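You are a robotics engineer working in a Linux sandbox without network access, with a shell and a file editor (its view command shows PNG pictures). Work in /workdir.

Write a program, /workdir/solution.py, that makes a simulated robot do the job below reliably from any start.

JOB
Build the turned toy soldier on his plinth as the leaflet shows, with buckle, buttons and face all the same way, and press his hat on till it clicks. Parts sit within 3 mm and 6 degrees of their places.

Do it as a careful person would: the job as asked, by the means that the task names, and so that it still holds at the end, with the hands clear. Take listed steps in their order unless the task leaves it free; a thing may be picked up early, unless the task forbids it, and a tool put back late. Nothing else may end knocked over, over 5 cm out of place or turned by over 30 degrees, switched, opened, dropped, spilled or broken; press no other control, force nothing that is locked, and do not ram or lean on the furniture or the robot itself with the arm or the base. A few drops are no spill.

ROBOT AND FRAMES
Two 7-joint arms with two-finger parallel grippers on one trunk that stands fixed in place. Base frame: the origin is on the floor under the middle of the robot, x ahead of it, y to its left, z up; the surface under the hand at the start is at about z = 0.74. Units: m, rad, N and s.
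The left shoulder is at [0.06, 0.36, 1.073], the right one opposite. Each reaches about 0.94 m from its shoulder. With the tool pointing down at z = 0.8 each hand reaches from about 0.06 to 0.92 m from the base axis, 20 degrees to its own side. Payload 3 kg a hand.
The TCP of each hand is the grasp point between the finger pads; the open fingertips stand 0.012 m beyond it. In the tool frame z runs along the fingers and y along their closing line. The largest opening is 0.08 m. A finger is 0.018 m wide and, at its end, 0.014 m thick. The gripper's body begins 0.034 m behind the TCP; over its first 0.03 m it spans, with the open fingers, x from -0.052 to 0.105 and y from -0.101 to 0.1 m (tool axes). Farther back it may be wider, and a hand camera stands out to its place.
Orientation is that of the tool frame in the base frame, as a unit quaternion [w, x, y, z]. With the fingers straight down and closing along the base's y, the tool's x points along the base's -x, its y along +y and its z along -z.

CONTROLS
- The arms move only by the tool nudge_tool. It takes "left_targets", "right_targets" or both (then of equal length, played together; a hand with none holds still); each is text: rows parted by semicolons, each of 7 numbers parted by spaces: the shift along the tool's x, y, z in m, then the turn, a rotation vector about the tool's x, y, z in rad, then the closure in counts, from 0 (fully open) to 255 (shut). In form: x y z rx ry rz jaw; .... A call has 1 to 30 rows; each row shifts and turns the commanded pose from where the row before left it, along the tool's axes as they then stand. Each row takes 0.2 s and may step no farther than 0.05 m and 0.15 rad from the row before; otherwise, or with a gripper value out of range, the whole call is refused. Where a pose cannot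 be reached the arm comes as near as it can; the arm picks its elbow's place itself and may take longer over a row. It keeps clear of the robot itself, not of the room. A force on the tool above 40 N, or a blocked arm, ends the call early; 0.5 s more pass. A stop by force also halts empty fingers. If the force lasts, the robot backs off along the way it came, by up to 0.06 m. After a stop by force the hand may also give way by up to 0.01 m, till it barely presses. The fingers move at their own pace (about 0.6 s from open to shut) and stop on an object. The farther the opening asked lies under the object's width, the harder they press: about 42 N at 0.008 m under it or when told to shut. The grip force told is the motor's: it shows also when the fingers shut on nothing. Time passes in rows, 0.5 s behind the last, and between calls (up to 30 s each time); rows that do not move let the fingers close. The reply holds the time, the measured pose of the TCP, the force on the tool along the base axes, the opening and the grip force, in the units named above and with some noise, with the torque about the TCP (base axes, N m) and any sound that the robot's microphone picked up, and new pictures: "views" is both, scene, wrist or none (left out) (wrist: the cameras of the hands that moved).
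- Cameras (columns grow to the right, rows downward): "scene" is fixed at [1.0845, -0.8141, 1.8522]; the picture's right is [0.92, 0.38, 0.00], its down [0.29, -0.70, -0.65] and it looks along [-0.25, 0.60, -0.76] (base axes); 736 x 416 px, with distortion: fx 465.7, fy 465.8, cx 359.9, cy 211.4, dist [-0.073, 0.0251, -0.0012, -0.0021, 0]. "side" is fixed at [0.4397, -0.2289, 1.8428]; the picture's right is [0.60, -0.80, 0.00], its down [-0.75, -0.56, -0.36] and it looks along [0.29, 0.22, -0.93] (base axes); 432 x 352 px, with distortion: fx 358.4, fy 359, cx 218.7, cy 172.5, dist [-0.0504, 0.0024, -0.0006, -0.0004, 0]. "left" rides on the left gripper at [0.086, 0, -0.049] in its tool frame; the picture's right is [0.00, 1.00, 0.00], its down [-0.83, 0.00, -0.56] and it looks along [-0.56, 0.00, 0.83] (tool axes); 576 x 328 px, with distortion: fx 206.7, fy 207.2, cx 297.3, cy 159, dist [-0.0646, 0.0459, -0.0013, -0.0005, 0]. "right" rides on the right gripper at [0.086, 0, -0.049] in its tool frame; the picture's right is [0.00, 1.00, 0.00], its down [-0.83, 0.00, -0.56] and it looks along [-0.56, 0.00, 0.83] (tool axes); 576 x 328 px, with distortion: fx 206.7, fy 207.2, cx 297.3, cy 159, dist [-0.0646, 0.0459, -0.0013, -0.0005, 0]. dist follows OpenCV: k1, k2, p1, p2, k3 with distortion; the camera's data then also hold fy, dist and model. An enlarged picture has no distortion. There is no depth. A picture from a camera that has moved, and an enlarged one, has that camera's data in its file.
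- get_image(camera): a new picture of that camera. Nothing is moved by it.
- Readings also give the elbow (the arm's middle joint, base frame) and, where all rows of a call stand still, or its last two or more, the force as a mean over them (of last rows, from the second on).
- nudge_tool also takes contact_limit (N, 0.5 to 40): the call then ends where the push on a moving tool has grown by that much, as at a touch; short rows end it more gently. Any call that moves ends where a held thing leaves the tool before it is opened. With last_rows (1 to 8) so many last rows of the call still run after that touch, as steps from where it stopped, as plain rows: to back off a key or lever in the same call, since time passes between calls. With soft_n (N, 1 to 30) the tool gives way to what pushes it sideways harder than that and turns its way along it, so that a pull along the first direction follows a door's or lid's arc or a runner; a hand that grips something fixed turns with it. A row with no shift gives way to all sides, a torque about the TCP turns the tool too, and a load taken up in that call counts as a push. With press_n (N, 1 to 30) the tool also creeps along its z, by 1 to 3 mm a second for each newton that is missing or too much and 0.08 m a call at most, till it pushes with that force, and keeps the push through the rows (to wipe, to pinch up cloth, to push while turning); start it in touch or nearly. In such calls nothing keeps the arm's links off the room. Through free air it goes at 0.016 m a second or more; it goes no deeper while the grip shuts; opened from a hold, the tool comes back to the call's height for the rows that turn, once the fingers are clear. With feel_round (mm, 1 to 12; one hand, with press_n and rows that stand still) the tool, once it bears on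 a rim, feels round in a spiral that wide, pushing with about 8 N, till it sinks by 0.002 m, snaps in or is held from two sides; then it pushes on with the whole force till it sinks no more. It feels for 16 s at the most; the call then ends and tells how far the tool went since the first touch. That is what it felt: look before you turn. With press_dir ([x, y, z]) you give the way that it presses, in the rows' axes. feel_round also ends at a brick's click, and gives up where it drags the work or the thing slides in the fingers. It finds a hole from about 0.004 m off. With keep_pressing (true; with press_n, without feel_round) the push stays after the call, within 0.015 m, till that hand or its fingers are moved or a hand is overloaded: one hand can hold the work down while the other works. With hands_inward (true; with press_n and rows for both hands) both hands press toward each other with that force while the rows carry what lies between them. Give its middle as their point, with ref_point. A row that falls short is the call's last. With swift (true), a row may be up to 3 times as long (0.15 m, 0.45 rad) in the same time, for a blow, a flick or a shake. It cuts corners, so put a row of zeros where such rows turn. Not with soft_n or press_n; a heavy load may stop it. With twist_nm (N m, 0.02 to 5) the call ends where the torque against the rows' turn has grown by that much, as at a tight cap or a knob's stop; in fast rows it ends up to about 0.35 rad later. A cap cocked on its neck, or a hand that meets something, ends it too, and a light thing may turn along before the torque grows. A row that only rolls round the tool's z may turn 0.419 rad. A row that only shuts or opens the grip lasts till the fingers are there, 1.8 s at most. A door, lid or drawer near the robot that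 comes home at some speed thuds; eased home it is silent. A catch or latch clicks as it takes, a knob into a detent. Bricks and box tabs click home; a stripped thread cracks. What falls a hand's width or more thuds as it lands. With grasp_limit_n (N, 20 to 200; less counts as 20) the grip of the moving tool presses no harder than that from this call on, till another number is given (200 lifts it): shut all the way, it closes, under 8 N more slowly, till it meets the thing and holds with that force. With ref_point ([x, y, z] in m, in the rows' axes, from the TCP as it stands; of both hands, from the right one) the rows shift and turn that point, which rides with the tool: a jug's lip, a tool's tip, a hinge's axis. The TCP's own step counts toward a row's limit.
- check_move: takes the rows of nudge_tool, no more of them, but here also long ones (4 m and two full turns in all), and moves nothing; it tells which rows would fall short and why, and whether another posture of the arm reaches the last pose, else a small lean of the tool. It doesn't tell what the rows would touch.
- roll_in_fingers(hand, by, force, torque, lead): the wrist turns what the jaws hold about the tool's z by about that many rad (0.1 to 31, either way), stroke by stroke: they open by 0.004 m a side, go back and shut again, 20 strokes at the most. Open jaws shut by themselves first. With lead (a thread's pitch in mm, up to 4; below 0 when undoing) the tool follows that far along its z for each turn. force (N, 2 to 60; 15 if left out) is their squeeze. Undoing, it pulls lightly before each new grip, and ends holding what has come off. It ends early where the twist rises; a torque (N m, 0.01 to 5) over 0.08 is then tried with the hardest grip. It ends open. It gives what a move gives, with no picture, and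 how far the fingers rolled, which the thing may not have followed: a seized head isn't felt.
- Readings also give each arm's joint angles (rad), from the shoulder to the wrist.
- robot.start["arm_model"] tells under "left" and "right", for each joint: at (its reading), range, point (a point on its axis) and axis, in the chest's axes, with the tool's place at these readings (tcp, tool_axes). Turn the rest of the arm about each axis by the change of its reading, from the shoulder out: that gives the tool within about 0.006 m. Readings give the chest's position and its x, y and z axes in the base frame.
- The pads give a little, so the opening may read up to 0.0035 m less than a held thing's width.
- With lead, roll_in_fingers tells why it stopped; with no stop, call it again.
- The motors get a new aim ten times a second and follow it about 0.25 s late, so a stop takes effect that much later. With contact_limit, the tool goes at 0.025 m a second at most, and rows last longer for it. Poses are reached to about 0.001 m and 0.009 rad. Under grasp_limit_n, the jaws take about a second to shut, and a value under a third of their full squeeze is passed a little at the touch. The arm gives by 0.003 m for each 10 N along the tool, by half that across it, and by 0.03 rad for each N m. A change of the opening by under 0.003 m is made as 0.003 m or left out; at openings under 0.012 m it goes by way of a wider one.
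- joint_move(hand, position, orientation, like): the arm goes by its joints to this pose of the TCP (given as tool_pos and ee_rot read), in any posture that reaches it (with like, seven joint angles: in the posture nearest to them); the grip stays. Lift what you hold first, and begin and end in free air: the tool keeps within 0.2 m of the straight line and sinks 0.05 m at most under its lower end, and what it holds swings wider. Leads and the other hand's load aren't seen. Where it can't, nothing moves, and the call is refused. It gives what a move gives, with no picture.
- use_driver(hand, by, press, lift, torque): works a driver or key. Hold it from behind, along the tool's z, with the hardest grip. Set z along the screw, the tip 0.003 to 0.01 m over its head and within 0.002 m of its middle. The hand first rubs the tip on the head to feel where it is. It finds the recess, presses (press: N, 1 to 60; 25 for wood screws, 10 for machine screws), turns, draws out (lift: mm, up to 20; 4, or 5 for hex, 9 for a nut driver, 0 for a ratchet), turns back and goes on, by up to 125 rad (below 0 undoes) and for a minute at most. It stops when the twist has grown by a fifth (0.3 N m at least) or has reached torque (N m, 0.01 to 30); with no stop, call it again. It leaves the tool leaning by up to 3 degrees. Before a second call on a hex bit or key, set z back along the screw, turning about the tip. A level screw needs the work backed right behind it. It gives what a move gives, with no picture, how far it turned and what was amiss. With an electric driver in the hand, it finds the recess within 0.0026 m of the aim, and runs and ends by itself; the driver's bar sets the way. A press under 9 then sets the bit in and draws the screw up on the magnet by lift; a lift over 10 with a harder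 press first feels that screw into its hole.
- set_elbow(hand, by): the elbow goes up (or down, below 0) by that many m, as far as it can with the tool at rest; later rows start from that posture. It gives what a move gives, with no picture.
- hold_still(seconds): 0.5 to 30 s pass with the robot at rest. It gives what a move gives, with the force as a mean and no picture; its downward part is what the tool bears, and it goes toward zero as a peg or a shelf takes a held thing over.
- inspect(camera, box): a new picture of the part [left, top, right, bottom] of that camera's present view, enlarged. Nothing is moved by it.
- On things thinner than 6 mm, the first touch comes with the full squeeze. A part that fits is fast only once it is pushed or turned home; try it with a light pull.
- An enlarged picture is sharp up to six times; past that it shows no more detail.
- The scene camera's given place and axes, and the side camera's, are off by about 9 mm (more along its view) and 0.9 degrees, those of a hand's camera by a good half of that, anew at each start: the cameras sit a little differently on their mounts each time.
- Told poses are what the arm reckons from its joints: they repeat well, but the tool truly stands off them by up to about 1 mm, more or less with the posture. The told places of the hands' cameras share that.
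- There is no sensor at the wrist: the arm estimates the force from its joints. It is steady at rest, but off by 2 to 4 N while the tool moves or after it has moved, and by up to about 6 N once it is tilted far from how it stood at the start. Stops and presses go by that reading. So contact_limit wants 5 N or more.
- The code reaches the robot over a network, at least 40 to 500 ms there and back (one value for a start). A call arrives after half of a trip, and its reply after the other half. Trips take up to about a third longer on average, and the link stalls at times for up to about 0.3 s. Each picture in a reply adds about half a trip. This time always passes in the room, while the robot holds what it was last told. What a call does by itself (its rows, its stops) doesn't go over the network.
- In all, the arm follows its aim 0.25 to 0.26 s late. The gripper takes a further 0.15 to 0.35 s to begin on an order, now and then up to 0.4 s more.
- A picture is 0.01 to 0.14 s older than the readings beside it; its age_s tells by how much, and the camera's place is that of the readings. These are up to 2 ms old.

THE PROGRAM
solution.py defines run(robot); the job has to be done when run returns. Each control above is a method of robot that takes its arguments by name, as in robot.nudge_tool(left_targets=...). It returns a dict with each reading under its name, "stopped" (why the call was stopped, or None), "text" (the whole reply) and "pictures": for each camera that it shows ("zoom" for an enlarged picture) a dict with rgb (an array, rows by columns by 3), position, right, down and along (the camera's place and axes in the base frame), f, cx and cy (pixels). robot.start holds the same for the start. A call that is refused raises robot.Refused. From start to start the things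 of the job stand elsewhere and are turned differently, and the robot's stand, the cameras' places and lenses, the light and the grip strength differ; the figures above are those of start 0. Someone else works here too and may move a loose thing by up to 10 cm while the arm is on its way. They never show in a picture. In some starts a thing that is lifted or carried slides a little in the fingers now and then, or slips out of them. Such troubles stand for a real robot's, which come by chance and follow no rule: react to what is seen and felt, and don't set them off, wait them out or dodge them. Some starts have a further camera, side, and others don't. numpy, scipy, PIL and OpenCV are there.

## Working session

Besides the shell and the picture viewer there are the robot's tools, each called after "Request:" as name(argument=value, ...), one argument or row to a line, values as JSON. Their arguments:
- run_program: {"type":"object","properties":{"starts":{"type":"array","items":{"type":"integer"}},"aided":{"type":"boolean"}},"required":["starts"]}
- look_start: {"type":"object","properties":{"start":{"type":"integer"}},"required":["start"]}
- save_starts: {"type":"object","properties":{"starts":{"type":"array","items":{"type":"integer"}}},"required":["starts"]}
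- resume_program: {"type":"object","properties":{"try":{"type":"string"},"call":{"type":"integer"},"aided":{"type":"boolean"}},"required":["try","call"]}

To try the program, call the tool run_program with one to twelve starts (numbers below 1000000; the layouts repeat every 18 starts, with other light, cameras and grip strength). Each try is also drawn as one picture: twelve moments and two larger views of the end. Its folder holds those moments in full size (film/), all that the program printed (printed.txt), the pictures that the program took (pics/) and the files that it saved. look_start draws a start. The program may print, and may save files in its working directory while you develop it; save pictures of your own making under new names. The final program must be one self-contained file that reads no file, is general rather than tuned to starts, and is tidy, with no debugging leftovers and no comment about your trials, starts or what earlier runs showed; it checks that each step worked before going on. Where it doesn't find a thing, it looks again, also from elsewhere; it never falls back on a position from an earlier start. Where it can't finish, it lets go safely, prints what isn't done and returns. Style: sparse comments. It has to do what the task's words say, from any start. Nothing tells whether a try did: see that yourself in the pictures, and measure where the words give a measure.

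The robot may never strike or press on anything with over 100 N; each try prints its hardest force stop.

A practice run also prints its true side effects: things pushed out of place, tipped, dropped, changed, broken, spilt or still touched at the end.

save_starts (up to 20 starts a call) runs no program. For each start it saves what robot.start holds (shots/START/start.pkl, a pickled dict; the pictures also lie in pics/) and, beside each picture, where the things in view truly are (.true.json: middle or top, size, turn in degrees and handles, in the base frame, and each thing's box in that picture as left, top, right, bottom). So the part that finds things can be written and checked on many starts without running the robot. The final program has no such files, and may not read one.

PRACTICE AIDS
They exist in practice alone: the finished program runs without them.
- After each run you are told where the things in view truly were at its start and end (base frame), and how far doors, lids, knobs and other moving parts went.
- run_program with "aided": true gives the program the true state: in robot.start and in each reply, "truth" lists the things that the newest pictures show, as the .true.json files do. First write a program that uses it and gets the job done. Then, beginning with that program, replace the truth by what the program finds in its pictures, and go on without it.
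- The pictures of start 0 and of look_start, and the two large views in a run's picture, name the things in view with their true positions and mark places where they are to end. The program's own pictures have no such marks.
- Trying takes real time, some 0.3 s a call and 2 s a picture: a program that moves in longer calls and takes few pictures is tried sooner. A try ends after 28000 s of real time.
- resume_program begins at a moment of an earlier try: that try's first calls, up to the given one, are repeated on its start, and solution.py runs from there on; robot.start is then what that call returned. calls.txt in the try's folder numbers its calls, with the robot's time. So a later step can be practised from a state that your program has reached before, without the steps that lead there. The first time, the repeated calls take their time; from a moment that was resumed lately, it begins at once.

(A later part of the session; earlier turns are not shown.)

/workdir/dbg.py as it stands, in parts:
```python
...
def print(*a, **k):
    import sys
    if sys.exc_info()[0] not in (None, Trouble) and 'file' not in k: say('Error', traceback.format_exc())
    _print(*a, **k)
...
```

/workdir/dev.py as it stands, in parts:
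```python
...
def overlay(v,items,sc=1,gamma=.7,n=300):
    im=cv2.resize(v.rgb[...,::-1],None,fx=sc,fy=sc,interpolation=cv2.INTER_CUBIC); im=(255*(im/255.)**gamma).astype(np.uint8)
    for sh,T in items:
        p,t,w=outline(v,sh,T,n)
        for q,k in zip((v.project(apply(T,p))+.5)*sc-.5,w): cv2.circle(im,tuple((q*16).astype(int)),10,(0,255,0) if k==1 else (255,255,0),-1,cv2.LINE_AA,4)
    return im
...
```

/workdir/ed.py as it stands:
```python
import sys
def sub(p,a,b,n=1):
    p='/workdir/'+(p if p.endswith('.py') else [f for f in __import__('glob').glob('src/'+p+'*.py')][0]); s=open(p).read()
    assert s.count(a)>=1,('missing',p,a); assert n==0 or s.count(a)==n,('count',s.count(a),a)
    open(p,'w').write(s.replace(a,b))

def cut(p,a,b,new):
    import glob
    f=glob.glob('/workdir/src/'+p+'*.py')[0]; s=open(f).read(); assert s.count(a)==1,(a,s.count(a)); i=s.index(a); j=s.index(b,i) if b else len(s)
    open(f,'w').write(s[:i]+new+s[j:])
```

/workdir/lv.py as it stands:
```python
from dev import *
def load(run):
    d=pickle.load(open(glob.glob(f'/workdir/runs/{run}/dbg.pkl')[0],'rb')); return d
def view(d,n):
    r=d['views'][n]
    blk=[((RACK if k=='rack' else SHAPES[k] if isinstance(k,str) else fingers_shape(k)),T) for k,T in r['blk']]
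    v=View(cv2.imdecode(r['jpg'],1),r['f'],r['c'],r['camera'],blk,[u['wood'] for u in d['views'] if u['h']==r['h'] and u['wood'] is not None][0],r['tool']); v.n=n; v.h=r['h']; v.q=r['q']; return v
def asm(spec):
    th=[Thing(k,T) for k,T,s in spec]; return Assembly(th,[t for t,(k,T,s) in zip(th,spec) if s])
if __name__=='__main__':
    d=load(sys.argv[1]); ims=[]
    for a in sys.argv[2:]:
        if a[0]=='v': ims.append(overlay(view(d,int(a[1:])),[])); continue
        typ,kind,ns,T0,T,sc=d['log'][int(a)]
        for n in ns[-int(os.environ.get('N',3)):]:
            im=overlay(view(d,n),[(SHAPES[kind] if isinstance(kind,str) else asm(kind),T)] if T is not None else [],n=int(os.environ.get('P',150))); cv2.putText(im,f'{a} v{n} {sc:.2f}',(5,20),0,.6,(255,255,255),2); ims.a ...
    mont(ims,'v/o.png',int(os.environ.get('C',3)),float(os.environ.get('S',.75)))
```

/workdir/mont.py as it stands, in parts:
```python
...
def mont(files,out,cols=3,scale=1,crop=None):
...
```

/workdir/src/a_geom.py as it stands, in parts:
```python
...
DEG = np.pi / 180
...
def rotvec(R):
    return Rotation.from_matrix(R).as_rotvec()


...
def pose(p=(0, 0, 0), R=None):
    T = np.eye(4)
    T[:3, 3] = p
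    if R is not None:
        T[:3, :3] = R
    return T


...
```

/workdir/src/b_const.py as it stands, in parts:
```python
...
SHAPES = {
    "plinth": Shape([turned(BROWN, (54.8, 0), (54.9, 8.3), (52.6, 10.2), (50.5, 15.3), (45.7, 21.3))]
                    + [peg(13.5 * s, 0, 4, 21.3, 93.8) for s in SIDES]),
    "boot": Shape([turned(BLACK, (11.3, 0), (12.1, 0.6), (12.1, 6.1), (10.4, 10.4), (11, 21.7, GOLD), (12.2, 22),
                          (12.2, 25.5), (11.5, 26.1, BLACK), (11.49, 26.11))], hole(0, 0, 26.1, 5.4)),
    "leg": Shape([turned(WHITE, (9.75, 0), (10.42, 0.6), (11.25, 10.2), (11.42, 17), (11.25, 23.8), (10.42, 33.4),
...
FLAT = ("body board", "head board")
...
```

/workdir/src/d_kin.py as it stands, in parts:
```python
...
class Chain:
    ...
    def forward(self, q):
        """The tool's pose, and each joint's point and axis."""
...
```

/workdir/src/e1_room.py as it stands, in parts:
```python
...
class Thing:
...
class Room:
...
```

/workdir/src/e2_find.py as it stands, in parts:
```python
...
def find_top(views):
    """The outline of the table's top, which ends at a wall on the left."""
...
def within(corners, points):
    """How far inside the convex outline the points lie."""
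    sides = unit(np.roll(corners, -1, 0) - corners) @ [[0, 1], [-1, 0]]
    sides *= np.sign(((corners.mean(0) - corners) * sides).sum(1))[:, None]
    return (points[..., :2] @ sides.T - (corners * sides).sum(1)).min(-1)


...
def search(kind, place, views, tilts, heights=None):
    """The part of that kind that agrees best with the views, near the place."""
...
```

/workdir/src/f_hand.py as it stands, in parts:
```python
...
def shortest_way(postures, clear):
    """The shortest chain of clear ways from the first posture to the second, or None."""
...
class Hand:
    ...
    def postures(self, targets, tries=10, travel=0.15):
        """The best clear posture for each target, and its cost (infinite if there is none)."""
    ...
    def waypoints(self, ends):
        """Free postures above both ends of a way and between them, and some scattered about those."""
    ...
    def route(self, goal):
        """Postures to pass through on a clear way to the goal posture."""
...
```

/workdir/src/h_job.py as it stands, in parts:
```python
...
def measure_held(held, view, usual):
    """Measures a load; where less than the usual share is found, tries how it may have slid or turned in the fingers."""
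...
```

```bash
cd /workdir && cat > t6.py <<'E'
# router on recorded consecutive postures
from lv import *
class R0: pass
for run in sys.argv[1:]:
    d=load(run); s=int(run.split('start')[1]); rb=R0(); rb.start=pickle.load(open(f'shots/{s%18}/start.pkl','rb'))
    room=Room(); W=[view(d,n) for n in range(6,24) if d['views'][n]['f']<260]; room.top=find_top(W); room.wall=room.top[:,1].max()-.012; room.brink=room.top[:,1].min()-.1
    H={h:Hand(rb,h,room) for h in('left','right')}; out=[]; n0=0
    for a,b in zip(d['views'][24:],d['views'][25:]):
        if a['h']!=b['h'] or abs(a['q']-b['q']).max()<.5: continue
        h=H[a['h']]; h.q=a['q']; h.width=.05
        room.things=[Thing(k,T,berth=.012 if k=='leaflet' else .001) for k,T in b['blk'] if k in SHAPES and np.linalg.norm(T[:3,3]-b['tool'][:3,3])>.08]+[Thing(k,T,berth=0) for k,T,_,_ in d['things'] if k in FLAT]
        h.load=Thing('brim',pose((0,0,.005))) if min(a['tool'][2,3],b['tool'][2,3])>.79 else None
        t=time.time()
        try:
            w=h.route(b['q']); P=h.chain.forward(np.array(w))[0][:,:3,3]
            if len(w)>1: out.append(f"{len(w)}{'L' if h.load else ''}:{time.time()-t:.1f}s z{P[:-1,2].max():.2f}")
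            else: n0+=1
        except Trouble: out.append(f'NONE {time.time()-t:.1f} {a["t"]}')
    print(run,n0,*out)
E
(python3 pt.py 10 11 12 13 14 > v/pb.txt 2>&1 & python3 t6.py 017_start6 017_start10 017_start4 017_start3; wait); cat v/pb.txt | cut -c1-250
```

```text
017_start6 54 2:0.2s z1.21 2L:0.3s z0.94 2L:0.2s z0.96 2L:0.7s z1.05 2L:0.9s z1.40 3L:2.3s z1.08 2:0.5s z1.68 2L:0.1s z0.94 2L:0.1s z0.90 2L:0.1s z0.98
017_start10 63 2L:0.2s z0.94 2:0.2s z1.24 2L:0.1s z0.89 2:0.3s z0.85
017_start4 61 2L:0.2s z0.93 2L:0.2s z0.89 2L:0.2s z1.31 2L:0.1s z0.88 2L:0.1s z0.96 2L:0.1s z0.85 2:0.3s z0.96 2L:0.2s z1.06
017_start3 69 2:0.2s z0.94 2L:0.2s z0.92 2L:0.2s z0.91 2L:0.1s z0.89 2L:0.3s z1.03 2:0.1s z0.91 2L:0.4s z1.27 2L:0.1s z0.90 2L:0.6s z0.84 2:0.2s z1.06
10 43s [shift 1.2 w49 o59 4s] | [shift 4.9 w72 o80 3s] | [shift 4.3 w72 o80 1s] | arm NONE at [ 0.6  -0.63  0.75] ax [-0.9   0.44 -0.  ]
11 26s boot 1.4/-70°/1 | leg 1.3/-70°/1 | arm 1.4/-80°/12
12 22s [shift 4.8 w72 o80 2s] | [shift 4.0 w13 o20 4s]
13 25s [shift 4.6 w21 o28 0s] | [shift 3.3 w21 o28 1s]
14 34s [shift 3.1 w13 o20 15s] | [shift 5.4 w21 o28 0s]
```

```bash
cd /workdir && cat > t7.py <<'E'
# in-hand measure on recorded views
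from lv import *
import collections
S=collections.defaultdict(list)
for run in sys.argv[1:]:
    d=load(run); L=open(f'runs/{run}/log.txt').read().splitlines(); prev=''; 
    for i,l in enumerate(L):
        if 'start_on' in l:
            m=re.search(r'measure (\d+) (\w+) \[(\d+)\]',L[i+1])
            if not m: continue
            idx=int(m[1]); typ,kind,ns,T0,T,sc=d['log'][idx]; j=idx
            while j+1<len(d['log']) and d['log'][j+1][2]==ns:
                j+=1
                if d['log'][j][5]>sc+.06: T,sc=d['log'][j][4:6]
            v=view(d,ns[0]); t=time.time(); T2,s2=measure_held(Thing(kind,T0),v,1.0); A=v.tool[:3,:3]
            dd=A.T@(T2[:3,3]-T[:3,3])*1e3; rr=A.T@rotvec(T2[:3,:3]@T[:3,:3].T)/DEG; S[kind].append(round(s2,2))
            if abs(dd).max()>.45 or s2<.5: print(run,idx,kind,f'{sc:.2f}->{s2:.2f}',dd,rr,f'{time.time()-t:.1f}s')
for k,v in S.items(): print(k,sorted(map(float,v)))
E
(python3 t7.py 017_start1 017_start3 017_start4 017_start6 > v/pa.txt 2>&1 & python3 t7.py 017_start7 017_start8 017_start9 017_start10 > v/pb.txt 2>&1; wait); cat v/pa.txt v/pb.txt | cut -c1-200
```

```text
017_start1 18 boot 0.89->0.90 [ 0.42 -0.55  0.01] [-4.87  0.46  7.67] 1.0s
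017_start1 173 arm 0.61->0.69 [-1.9  -0.08  0.72] [ 4.98 -0.14 -0.96] 1.3s
017_start1 263 plume 0.44->0.71 [ 3.29 -3.03 -1.67] [7.94 4.15 0.88] 1.1s
017_start3 172 arm 0.70->0.72 [-0.07 -0.67 -0.07] [ 0.14 -0.09  0.65] 1.3s
017_start4 281 plume 0.47->0.62 [-2.74 -1.18  1.47] [ 0.54 -1.42  2.41] 1.2s
boot [0.76, 0.86, 0.9, 0.9, 0.91, 0.91, 0.93, 0.93]
leg [0.67, 0.68, 0.76, 0.79, 0.81, 0.84, 0.86, 0.86]
skirt [0.9, 0.92, 0.93, 0.94]
belt [0.78, 0.79, 0.81, 0.88]
chest [0.55, 0.59, 0.62, 0.66]
yoke [0.84, 0.85, 0.9, 0.92]
arm [0.6, 0.69, 0.71, 0.71, 0.72, 0.73, 0.74, 0.76, 0.85]
head [0.67, 0.7, 0.73, 0.85]
brim [0.83, 0.83, 0.85, 0.92]
hat [0.78, 0.87, 0.88, 0.88, 0.88]
plume [0.62, 0.66, 0.71]
017_start7 170 arm 0.18->0.60 [ 40.38 -18.87  81.23] [16.45 45.87  6.52] 2.3s
boot [0.85, 0.87, 0.87, 0.9, 0.92, 0.94, 0.94, 0.95]
leg [0.73, 0.73, 0.75, 0.76, 0.76, 0.79, 0.83, 0.84, 0.85]
skirt [0.89, 0.92, 0.93, 0.95]
belt [0.78, 0.8, 0.83, 0.84]
chest [0.58, 0.59, 0.6, 0.6, 0.63, 0.63, 0.67, 0.81]
yoke [0.85, 0.85, 0.9, 0.93, 0.95]
arm [0.6, 0.64, 0.66, 0.71, 0.71, 0.79, 0.82]
head [0.72, 0.74, 0.75, 0.79]
brim [0.84, 0.85, 0.9]
hat [0.81, 0.88, 0.89]
plume [0.64, 0.68]
```

```bash
cd /workdir && python3 - <<'E'
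from ed import sub,cut
sub('f_','''def shortest_way(postures, clear):
    """The shortest chain of clear ways from the first posture to the second, or None."""
    length, checked = np.abs(postures[:, None] - postures).max(-1) + 0.3, set()
''','''def shortest_way(postures, tolls, clear):
    """The shortest chain of clear ways from the first posture to the second, or None."""
    length, checked = np.abs(postures[:, None] - postures).max(-1) + tolls + tolls[:, None], set()
''')
cut('f_','            stops = self.waypoints(ends)\n','            if way is not None','''            stops = np.r_[ends, self.waypoints(ends)]
            places = self.chain.forward(stops)[0][:, :3, 3]
            rise, inside = np.maximum(places[:, 2] - places[:2, 2].max(), 0), within(self.room.top, places) if wary else np.zeros(len(stops))
            good = (rise < 0.32) & (inside > min(*inside[:2], 0.1) - 0.015)
            way = shortest_way(stops[good], 0.15 + 4 * rise[good], partial(self.way_clear, wary=wary))
''')
E
python3 t6.py 017_start6 017_start4 & python3 - <<'E'
from lv import *
ims=[]
for run,idx in (('017_start1',18),('017_start1',173),('017_start1',263),('017_start4',281),('017_start10',176),('017_start10',116),('017_start3',172),('016_start5',26)):
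    d=load(run); typ,kind,ns,T0,T,sc=d['log'][idx]; v=view(d,ns[0]); T2,s2=measure_held(Thing(kind,T0),v,1.0); A=v.tool[:3,:3]
    print(run,kind,s2,A.T@(T2[:3,3]-T0[:3,3])*1e3,A.T@rotvec(T2[:3,:3]@T0[:3,:3].T)/DEG)
    ims.append(overlay(v,[(SHAPES[kind],T2)],n=170)[:,120:456])
mont(ims,'v/o.png',4,1.1)
E
wait
```

```text
017_start1 boot 0.8958000634454226 [ 1.11 -0.6   0.32] [-4.82 -0.41  7.72]
017_start1 arm 0.6915143445588107 [-1.96 -0.14  0.95] [ 4.98  0.17 -0.93]
017_start1 plume 0.7105469594965736 [ 0.68 -3.46 -0.15] [ 8.28 -0.78  0.53]
017_start4 plume 0.6150227530662907 [-0.41 -1.26  1.01] [0.66 2.3  3.31]
017_start10 yoke 0.8820672799329138 [-0.05 -0.08  1.02] [-1.61  0.07  4.16]
017_start10 chest 0.6859723891661879 [1.72 0.1  2.17] [ 1.35  0.72 -1.02]
017_start3 arm 0.7245930181149256 [-0.36 -1.11 -0.43] [ 0.2  -0.13  0.94]
016_start5 boot 0.8783459869917987 [ 0.35  0.2  -0.39] [-0.32 -0.13 -0.3 ]
017_start6 54 2:0.3s z0.85 2L:0.3s z0.87 2L:0.2s z0.94 2L:2.3s z0.91 2L:0.8s z0.86 3L:1.5s z0.88 2:0.2s z0.85 2L:0.1s z0.94 2L:0.1s z0.90 2L:0.1s z0.93
017_start4 61 2L:0.1s z0.85 2L:0.3s z0.89 2L:0.2s z0.87 2L:0.1s z0.87 2L:0.2s z0.95 2L:0.2s z0.85 2:0.3s z0.85 2L:0.3s z0.92
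```

View /workdir/v/o.png

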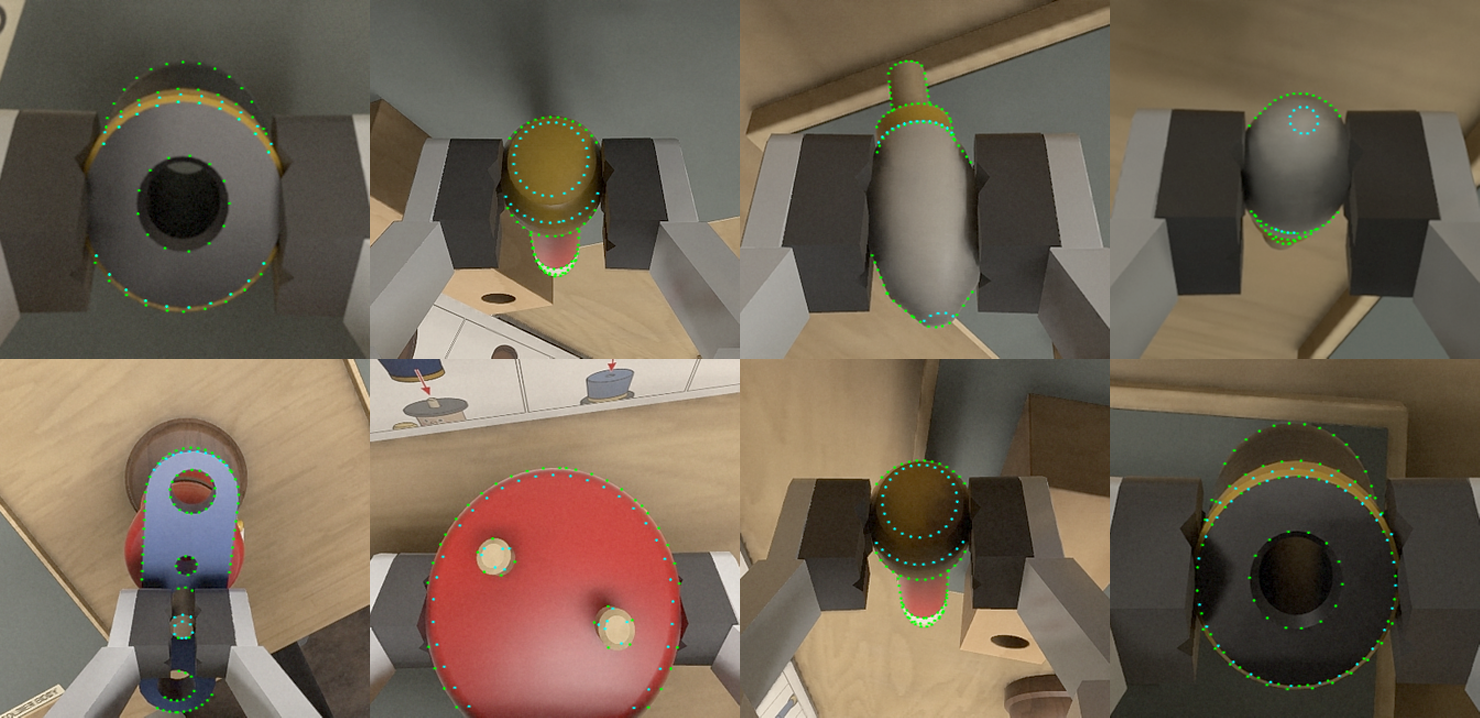

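```bash
cd /workdir && wc -l src/*.py dbg.py && cat mk.sh sm.sh && cat src/a_geom.py src/b_const.py
```

```text
   213 src/a_geom.py
   115 src/b_const.py
   234 src/c_vision.py
    48 src/d_kin.py
   130 src/e1_room.py
   216 src/e2_find.py
   304 src/f_hand.py
   297 src/g_plan.py
   497 src/h_job.py
   101 dbg.py
  2155 total
#!/bin/bash
cd /workdir; for f in src/*.py; do cat $f; echo; echo; done > solution.py; [ "$1" = final ] || cat dbg.py >> solution.py; python3 -m py_compile solution.py
#!/bin/bash
# summary of runs
for d in runs/$1_start*; do echo "== $d $(tail -1 $d/printed.txt)"; grep "TEXT\|STOP\|TROUBLE\|ONWARD\|Error\|PLAN.*\(None\|True\|cost [2-9]\)" $d/log.txt | sed 's/stopped in row//; s/(left hand)//; s/(right hand)//; s/: the force on the tool changed.*/ touch/; s/toolz.*//' | cut -c1-100 | tr -s ' ' | tr '\n' '|'; echo; done
import contextlib
import itertools
import re
from dataclasses import dataclass
from functools import cached_property, lru_cache, partial

import cv2
import numpy as np
from scipy.sparse.csgraph import dijkstra
from scipy.spatial.transform import Rotation

MM = 0.001
DEG = np.pi / 180
UP = np.array([0.0, 0.0, 1.0])


# ---------------------------------------------------------------- poses

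def unit(v):
    return v / np.maximum(np.linalg.norm(v, axis=-1, keepdims=True), 1e-12)


def rot(vec):
    return Rotation.from_rotvec(vec).as_matrix()


def rotvec(R):
    return Rotation.from_matrix(R).as_rotvec()


def rot_x(a):
    return rot([a, 0, 0])


def rot_y(a):
    return rot([0, a, 0])


def rot_z(a):
    return rot([0, 0, a])


def squared(M):
    u, _, v = np.linalg.svd(M)
    return u @ v


def pose(p=(0, 0, 0), R=None):
    T = np.eye(4)
    T[:3, 3] = p
    if R is not None:
        T[:3, :3] = R
    return T


def inv(T):
    return pose(-T[:3, :3].T @ T[:3, 3], T[:3, :3].T)


def apply(T, points):
    return np.asarray(points) @ T[:3, :3].T + T[:3, 3]


def shifted(T, by):
    return pose(T[:3, 3] + by, T[:3, :3])


def heading(v):
    return np.arctan2(v[1], v[0])


def wrap(a):
    return (a + np.pi) % (2 * np.pi) - np.pi


def angle_between(a, b):
    return np.arccos(np.clip(unit(a) @ unit(b), -1, 1))


def swing(a, b):
    """The shortest turn that takes direction a to direction b."""
    axis = np.cross(a, b)
    if np.linalg.norm(axis) < 1e-9:
        axis = np.cross(a, [0.6, 0.8, 0.1])
    return rot(unit(axis) * angle_between(a, b))


# ---------------------------------------------------------------- shapes

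WOOD, MAT, RED, BLUE, GOLD, WHITE, BLACK, SKIN, DOWEL, BROWN, STEEL = range(11)


class Solid:
    """A profile of (radius, height, paint) in mm, swept round a point, a line or a rectangle."""

    def __init__(self, profile, at=(0, 0, 0), core=(0, 0), sides=48, turn=None):
        profile = np.array(profile, float)
        self.r, self.z = profile[:, 0] * MM, profile[:, 1] * MM
        self.paint = profile[:, 2].astype(int)
        self.core = np.array(core) * MM
        self.frame = pose(np.array(at) * MM, turn)
        self.sides = sides

    def distance(self, points):
        p = (points - self.frame[:3, 3]) @ self.frame[:3, :3]
        dx, dy, z = abs(p[..., 0]) - self.core[0], abs(p[..., 1]) - self.core[1], p[..., 2]
        out = np.hypot(np.maximum(dx, 0), np.maximum(dy, 0)) + np.minimum(np.maximum(dx, dy), 0)
        out -= np.interp(z, self.z, self.r)
        up = np.maximum(self.z[0] - z, z - self.z[-1])
        return np.hypot(np.maximum(out, 0), np.maximum(up, 0)) + np.minimum(np.maximum(out, up), 0)

    def mesh(self):
        """Edges (ends, the normals of the faces beside them, crispness) and spots on the faces."""
        a = (np.arange(self.sides) + 0.5) * 2 * np.pi / self.sides
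        round_ = np.c_[np.cos(a), np.sin(a)] * (1 + np.pi ** 2 / 3 / self.sides ** 2)
        outline = self.r[:, None, None] * round_ + np.sign(round_) * self.core
        v = np.dstack([outline, np.repeat(self.z[:, None], self.sides, 1)])
        w = np.roll(v, -1, 1)
        walls = unit(np.cross(w[1:] - v[:-1], v[1:] - w[:-1]))
        cap = np.tile(UP, (1, self.sides, 1))
        faces = np.concatenate([-cap, walls, cap])
        paint = np.r_[self.paint[0], self.paint]
        rings = (v, w, faces[:-1], faces[1:], np.repeat((paint[:-1] != paint[1:])[:, None], self.sides, 1))
        seams = (v[:-1], v[1:], np.roll(walls, 1, 1), walls, np.zeros(walls.shape[:2], bool))
        p, q, n, m = (np.concatenate([x, y]).reshape(-1, 3) for x, y in zip(rings[:4], seams[:4]))
        painted = np.concatenate([rings[4], seams[4]]).ravel()
        crisp = np.where(painted, 1.0, 0.5 * ((n * m).sum(1) < 0.82))

        spots = []
        for k in range(len(self.z) - 1):
            rows = max(1, int(np.hypot(self.z[k + 1] - self.z[k], self.r[k + 1] - self.r[k]) / 0.004))
            for s in (np.arange(rows) + 0.5) / rows:
                for t in (0.5,) if self.sides > 4 and not self.core.any() else np.linspace(0.05, 0.95, 9):
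                    mix = [v[j] * (1 - t) + w[j] * t for j in (k, k + 1)]
                    area = np.linalg.norm(np.cross(w[k + 1] - v[k], v[k + 1] - w[k]), axis=1) / 2 / rows
                    area = area if self.sides > 4 and not self.core.any() else area / 9
                    spots.append(np.c_[mix[0] * (1 - s) + mix[1] * s, walls[k], area, 0 * area + self.paint[k]])
        half = self.core + self.r.max()
        step = max(0.002, np.sqrt(half[0] * half[1]) / 7)
        grid = np.array([(x, y, 0) for x in np.arange(step / 2 - half[0], half[0], step)
                         for y in np.arange(step / 2 - half[1], half[1], step)]).reshape(-1, 3)
        for k, way in ((0, -1), (-1, 1)):
            gap = np.linalg.norm(np.maximum(abs(grid[:, :2]) - self.core, 0), axis=1)
            g = grid[gap <= self.r[k]] + self.z[k] * UP
            spots.append(np.c_[g, np.tile([0, 0, way, step ** 2, self.paint[k]], (len(g), 1))])
        spots = np.concatenate(spots)
        R = self.frame[:3, :3].T
        spots[:, :3], spots[:, 3:6] = apply(self.frame, spots[:, :3]), spots[:, 3:6] @ R
        return np.c_[apply(self.frame, p), apply(self.frame, q), n @ R, m @ R, crisp], spots


def box(low, high, paint):
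    low, high = np.array(low, float), np.array(high, float)
    mid = (low + high) / 2
    return Solid([(0.01, low[2], paint), (0.01, high[2], paint)], (*mid[:2], 0), (high - mid)[:2], sides=4)


def ball(at, r, paint):
    a = np.linspace(0.1, np.pi - 0.1, 9)
    return Solid([(r * np.sin(t), -r * np.cos(t), paint) for t in a], at, sides=16)


def peg(x, y, r, z0, z1, chamfer=1.0):
    return Solid([(r, z0, DOWEL), (r, z1 - chamfer, DOWEL), (r - chamfer, z1, DOWEL)], (x, y, 0), sides=24)


def turned(paint, *profile, **options):
    """A solid from (radius, height) pairs; a third entry changes the paint from there on."""
    rows = []
    for r, z, *new in profile:
        paint = new[0] if new else paint
        rows.append((r, z, paint))
    return Solid(rows, **options)


def hole(x, y, z, r):
    return [((x, y, z), (0, 0, 1), r, None), ((x, y, 0), (0, 0, -1), r, None)]


def daub(x, y, z, r, paint):
    return (x, y, z), unit(np.array([x, y, 0.0])), r, paint


class Shape:
    """Solids, and round marks on them as (middle, normal, radius, paint), in mm."""

    def __init__(self, solids, marks=()):
        self.solids = solids
        edges, spots = map(list, zip(*(s.mesh() for s in solids)))
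        spots = np.concatenate(spots)
        spots = spots[self.distance(spots[:, :3] + spots[:, 3:6] * 0.3 * MM) > 0]
        a = np.linspace(0, 2 * np.pi, 25)
        for middle, normal, r, paint in marks:
            ring = (middle + r * np.c_[np.cos(a), np.sin(a), 0 * a] @ swing(UP, np.array(normal)).T) * MM
            edges.append(np.c_[ring[:-1], ring[1:], np.tile([*normal, *normal, 1], (24, 1))])
            spots = spots[np.linalg.norm(spots[:, :3] / MM - middle, axis=1) > r + 0.5]
            if paint is not None:
                spots = np.r_[spots, [np.r_[np.array(middle) * MM, normal, np.pi * (r * MM) ** 2, paint]]]
        self.edges, self.spots = np.concatenate(edges), spots
        ends = self.edges[:, :3]
        self.middle = (ends.min(0) + ends.max(0)) / 2
        self.size = np.linalg.norm(ends - self.middle, axis=1).max()
        self.height = ends[:, 2].max()

    @cached_property
    def corners(self):
        """Points a few millimetres apart along the sharp edges."""
        sharp = self.edges[self.edges[:, 12] > 0]
        points = np.concatenate([np.linspace(e[:3], e[3:6], int(np.linalg.norm(e[3:6] - e[:3]) / 0.005) + 1) for e in sharp])
        return points[np.unique(np.round(points / 0.004), axis=0, return_index=True)[1]]

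    def distance(self, points):
        return np.min([s.distance(points) for s in self.solids], axis=0)
# ---------------------------------------------------------------- the toy and its surroundings

# A part's frame has its origin in the middle of its underside; the soldier faces along -y.
SIDES = (1, -1)
BRAIDS = ((22.8, 8.8), (23.7, 18.6), (24.1, 28.4))
SHAPES = {
    "plinth": Shape([turned(BROWN, (54.8, 0), (54.9, 8.3), (52.6, 10.2), (50.5, 15.3), (45.7, 21.3))]
                    + [peg(13.5 * s, 0, 4, 21.3, 93.8) for s in SIDES]),
    "boot": Shape([turned(BLACK, (11.3, 0), (12.1, 0.6), (12.1, 6.1), (10.4, 10.4), (11, 21.7, GOLD), (12.2, 22),
                          (12.2, 25.5), (11.5, 26.1, BLACK), (11.49, 26.11))], hole(0, 0, 26.1, 5.4)),
    "leg": Shape([turned(WHITE, (9.75, 0), (10.42, 0.6), (11.25, 10.2), (11.42, 17), (11.25, 23.8), (10.42, 33.4),
                         (9.75, 34))],
                 hole(0, 0, 34, 5.4)),
    "skirt": Shape([turned(GOLD, (27.9, 0), (27.95, 2.6, RED), (28, 7.8), (24.05, 17.7))]
                   + [peg(0, 12 * s, 3, 17.7, 38.7) for s in SIDES], hole(13.5, 0, 17.7, 4.4) + hole(-13.5, 0, 17.7, 4.4)),
    "belt": Shape([turned(BLACK, (23.5, 0), (24.35, 0.7), (24.45, 8.2), (23.65, 9)), box((-7, -25.7, 0.7), (7, -23.4, 8.3), GOLD)],
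                  hole(0, 12, 9, 3.4) + hole(0, -12, 9, 3.4)),
    "chest": Shape([turned(RED, (23.4, 0), (24.5, 7.9), (25.7, 20), (26.1, 31.7), (25.6, 37.3), (22.7, 41.6))]
                   + [peg(12 * s, 0, 3, 41.6, 50.2) for s in SIDES]
                   + [ball((9.6 * s, -y, z), 2.4, GOLD) for s in SIDES for y, z in BRAIDS]
                   + [box((-8, -y - 2.2, z - 1.1), (8, -y + 1, z + 1.1), WHITE) for y, z in BRAIDS]),
    "yoke": Shape([turned(BLUE, (13.9, 0), (14, 9), core=(34.7, 0)), peg(0, 0, 4, 9, 23, 1.2)],
                  [mark for s in SIDES for mark in hole(12 * s, 0, 9, 3.35) + hole(36.5 * s, 0, 9, 6.8)]),
    "arm": Shape([turned(WHITE, (6.35, 10.3), (6.35, 15.9, RED), (6.35, 59.7), sides=32),
                  turned(GOLD, (10.45, 59.7), (10.45, 68.1), (7.2, 72.2), sides=32), ball((0, 0, 5.8), 5.85, SKIN)]),
    "head": Shape([turned(GOLD, (16.9, 0), (17, 3.4, SKIN), (19, 6.9), (19.6, 18), (18.85, 33.4)), peg(0, 0, 4, 33.4, 49.4, 1.2),
                   turned(SKIN, (2.8, 18.5), (2.3, 22.3), (1.2, 23.6), at=(0, 0, 20.5), sides=16, turn=rot_x(np.pi / 2))],
                  [mark for s in SIDES for mark in (daub(6.4 * s, -18.5, 24.3, 2.7, WHITE), daub(6.4 * s, -18.6, 24.3, 1.6, BLACK),
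                                                    daub(11 * s, -16.4, 18, 3, RED))]),
    "brim": Shape([turned(BLACK, (25.15, 0), (25.9, 0.8), (25.9, 3.9), (24.9, 4.9))], hole(0, 0, 4.9, 5.4)),
    "hat": Shape([turned(GOLD, (19.1, 0), (19.1, 5.6), (18.7, 5.95, BLUE), (21.2, 32.6), (20.4, 33.4))], hole(0, 0, 33.4, 4.2)),
    "plume": Shape([turned(WHITE, (5.5, 14.5), (7.85, 20.6), (7.9, 28), (5.9, 34.3), (3.2, 37.2), (1.8, 38.5), sides=24),
                    turned(GOLD, (5.8, 11.4), (5.8, 14.5), sides=24), turned(DOWEL, (2.1, 0), (3, 0.6), (3, 11.4), sides=16)]),
    "body board": Shape([box((-130, -125, 0), (130, 125, 8.2), WOOD), box((-127, -122, 8.2), (127, 122, 9), MAT)]),
    "head board": Shape([box((-140, -135, 0), (140, 135, 8.2), WOOD), box((-137, -132, 8.2), (137, 132, 9), MAT),
                         box((82, -11, 9), (114, 109, 37), DOWEL), box((84, -88, 9), (112, -60, 21), DOWEL),
                         turned(DOWEL, (15, 9), (15, 16.5), at=(-75, -85, 0), sides=24)]),
    "leaflet": Shape([turned(WHITE, (0.01, -3), (0.01, 0), at=(84, 0, 124), core=(150, 212), sides=4, turn=rot_y(-56 * DEG))]),
}


@dataclass
class Kind:
    paint: int
    fold: int  # in how many turns about its axis it looks the same; 0 for all
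    bands: list  # from and to which height the fingers may take it, and its width there; the first is for building
    steady: float = 0  # the tilt from which it surely falls back upright; all tilts are in degrees
    tilts: tuple = (0,)  # as it is laid out
    fallen: tuple = ()


KINDS = {
    "plinth": Kind(BROWN, 2, []),
    "boot": Kind(BLACK, 0, [(19, 25.5, 24.4)], 30, (0, 90), (180,)),
    "leg": Kind(WHITE, 0, [(10, 24, 22.8)], 20, (0, 90)),
    "skirt": Kind(RED, 2, [(0.3, 7.8, 56)], 50, fallen=(114, 135)),
    "belt": Kind(BLACK, 1, [(0.7, 8.2, 48.9)], 60, fallen=(90,)),
    "chest": Kind(RED, 1, [(22, 37, 52.2)], 30, fallen=(86, 156)),
    "yoke": Kind(BLUE, 2, [(12.5, 21.8, 8)], 50, fallen=(90, 129)),
    "arm": Kind(RED, 0, [(59.7, 68.1, 20.9), (38, 50, 12.7), (26, 38, 12.7), (14, 26, 12.7)], 0, (85,), (180,)),
    "head": Kind(SKIN, 1, [(11, 28, 39.2)], 30, fallen=(89, 135)),
    "brim": Kind(BLACK, 0, [(0.8, 3.9, 51.8)], 60),
    "hat": Kind(BLUE, 0, [(26, 32.6, 42.4)], 30, fallen=(87, 180)),
    "plume": Kind(WHITE, 0, [(20.6, 28, 15.8)], 0, (0, 85)),
}
LOOKALIKES = (("plinth",), ("skirt", "chest"), ("yoke", "hat"), ("brim", "belt"), ("head",), ("arm",), ("boot",),
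              ("leg", "plume"))


@dataclass
class Step:
    """A part, the part whose pegs or hole guide it, its seat on that part, and the way in to the seat (mm)."""
    kind: str
    guide: str
    seat: tuple
    depth: float


STEPS = ([Step("boot", "plinth", (13.5 * s, 0, 21.3), 72.5) for s in SIDES]
         + [Step("leg", "plinth", (13.5 * s, 0, 47.4), 46.4) for s in SIDES]
         + [Step("skirt", "plinth", (0, 0, 81.4), 12.4), Step("belt", "skirt", (0, 0, 17.7), 21),
            Step("chest", "skirt", (0, 0, 27.1), 11.6), Step("yoke", "chest", (0, 0, 41.8), 8.4)]
         + [Step("arm", "yoke", (36.5 * s, 0, -50.7), 59.7) for s in SIDES]
         + [Step("head", "yoke", (0, 0, 9.6), 13.4), Step("brim", "head", (0, 0, 33.7), 15.7),
            Step("hat", "head", (0, 0, 39.3), 10.1), Step("plume", "hat", (0, 0, 22), 11.4)])

TABLE = 0.74
TABLE_FRONT = 0.5
WIDEST = 0.08
CLEARANCE = 0.0012
ELBOW_STRAIGHTEST = 0.45
DOWN = np.diag([-1.0, 1.0, -1.0])
CAMERA_PITCH = 0.598
MOUNT = pose((0.0859, 0, -0.049), rot_y(-CAMERA_PITCH) @ rot_z(np.pi / 2))
SQUEEZE = 35
MOST_TRIES = 10
ANY_TILT = range(0, 181, 20)
TURNS_IN_HAND = np.array([(0, 0, 0)] + [s * np.array(turn) for s in SIDES for turn in (
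    (0, 6, 0), (0, 13, 0), (0, 22, 0), (5, 0, 0), (12, 0, 0), (0, 0, 5), (0, 0, 12))]) * DEG
AIMS = np.array([(0, 0), (0, 0), (1.2, 0), (-1.2, 0), (0, 1.2), (0, -1.2)]) * MM
STATIONS = ((0.58, 1.13, 27, 0.0), (0.66, 1.16, 17, 0.05), (0.52, 1.14, 34, -0.04))
RACK = Shape(SHAPES["head board"].solids[2:4])
FLAT = ("body board", "head board")

# The straight edges of a finger that its camera sees, from the pad's face, in mm.
FINGER_EDGES = np.array([(8.63, 14.42, 7, 8.77, 14.44, -4.5), (8.72, 9.52, 7.5, 8.92, 9.45, -4.5),
                         (7.77, 13, 10.32, 7.28, 1, 10.44), (-8.43, 7, -6.08, -6.97, 1.3, -6.67),
                         (7.5, 8.08, -6.21, -7, 8.09, -6.23), (9.06, 16.08, -6.96, 10.42, 24.22, -21.09),
                         (10.4, 25.39, -23.44, 10.46, 25.38, -29.94)]) * MM

# For each paint, beside the table's wood: coolness, pinkness and log brightness, then their spreads.
PAINTS = np.array([(0, 0, 0, 0.04, 0.025, 0.4), (0.51, 0.03, -0.3, 0.04, 0.025, 0.35), (-0.65, 1.05, -0.5, 0.3, 0.25, 0.5),
                   (1.15, 0.28, -0.55, 0.3, 0.1, 0.5), (-0.55, -0.5, -0.15, 0.3, 0.22, 0.5), (0.42, 0.09, 0.35, 0.08, 0.035, 0.4),
                   (0.5, 0.14, -0.8, 0.06, 0.04, 0.55), (0.08, 0.1, 0.2, 0.09, 0.035, 0.45), (-0.04, 0, -0.2, 0.12, 0.06, 0.5),
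                   (-0.02, 0.15, -0.6, 0.13, 0.04, 0.35)], np.float32)
```

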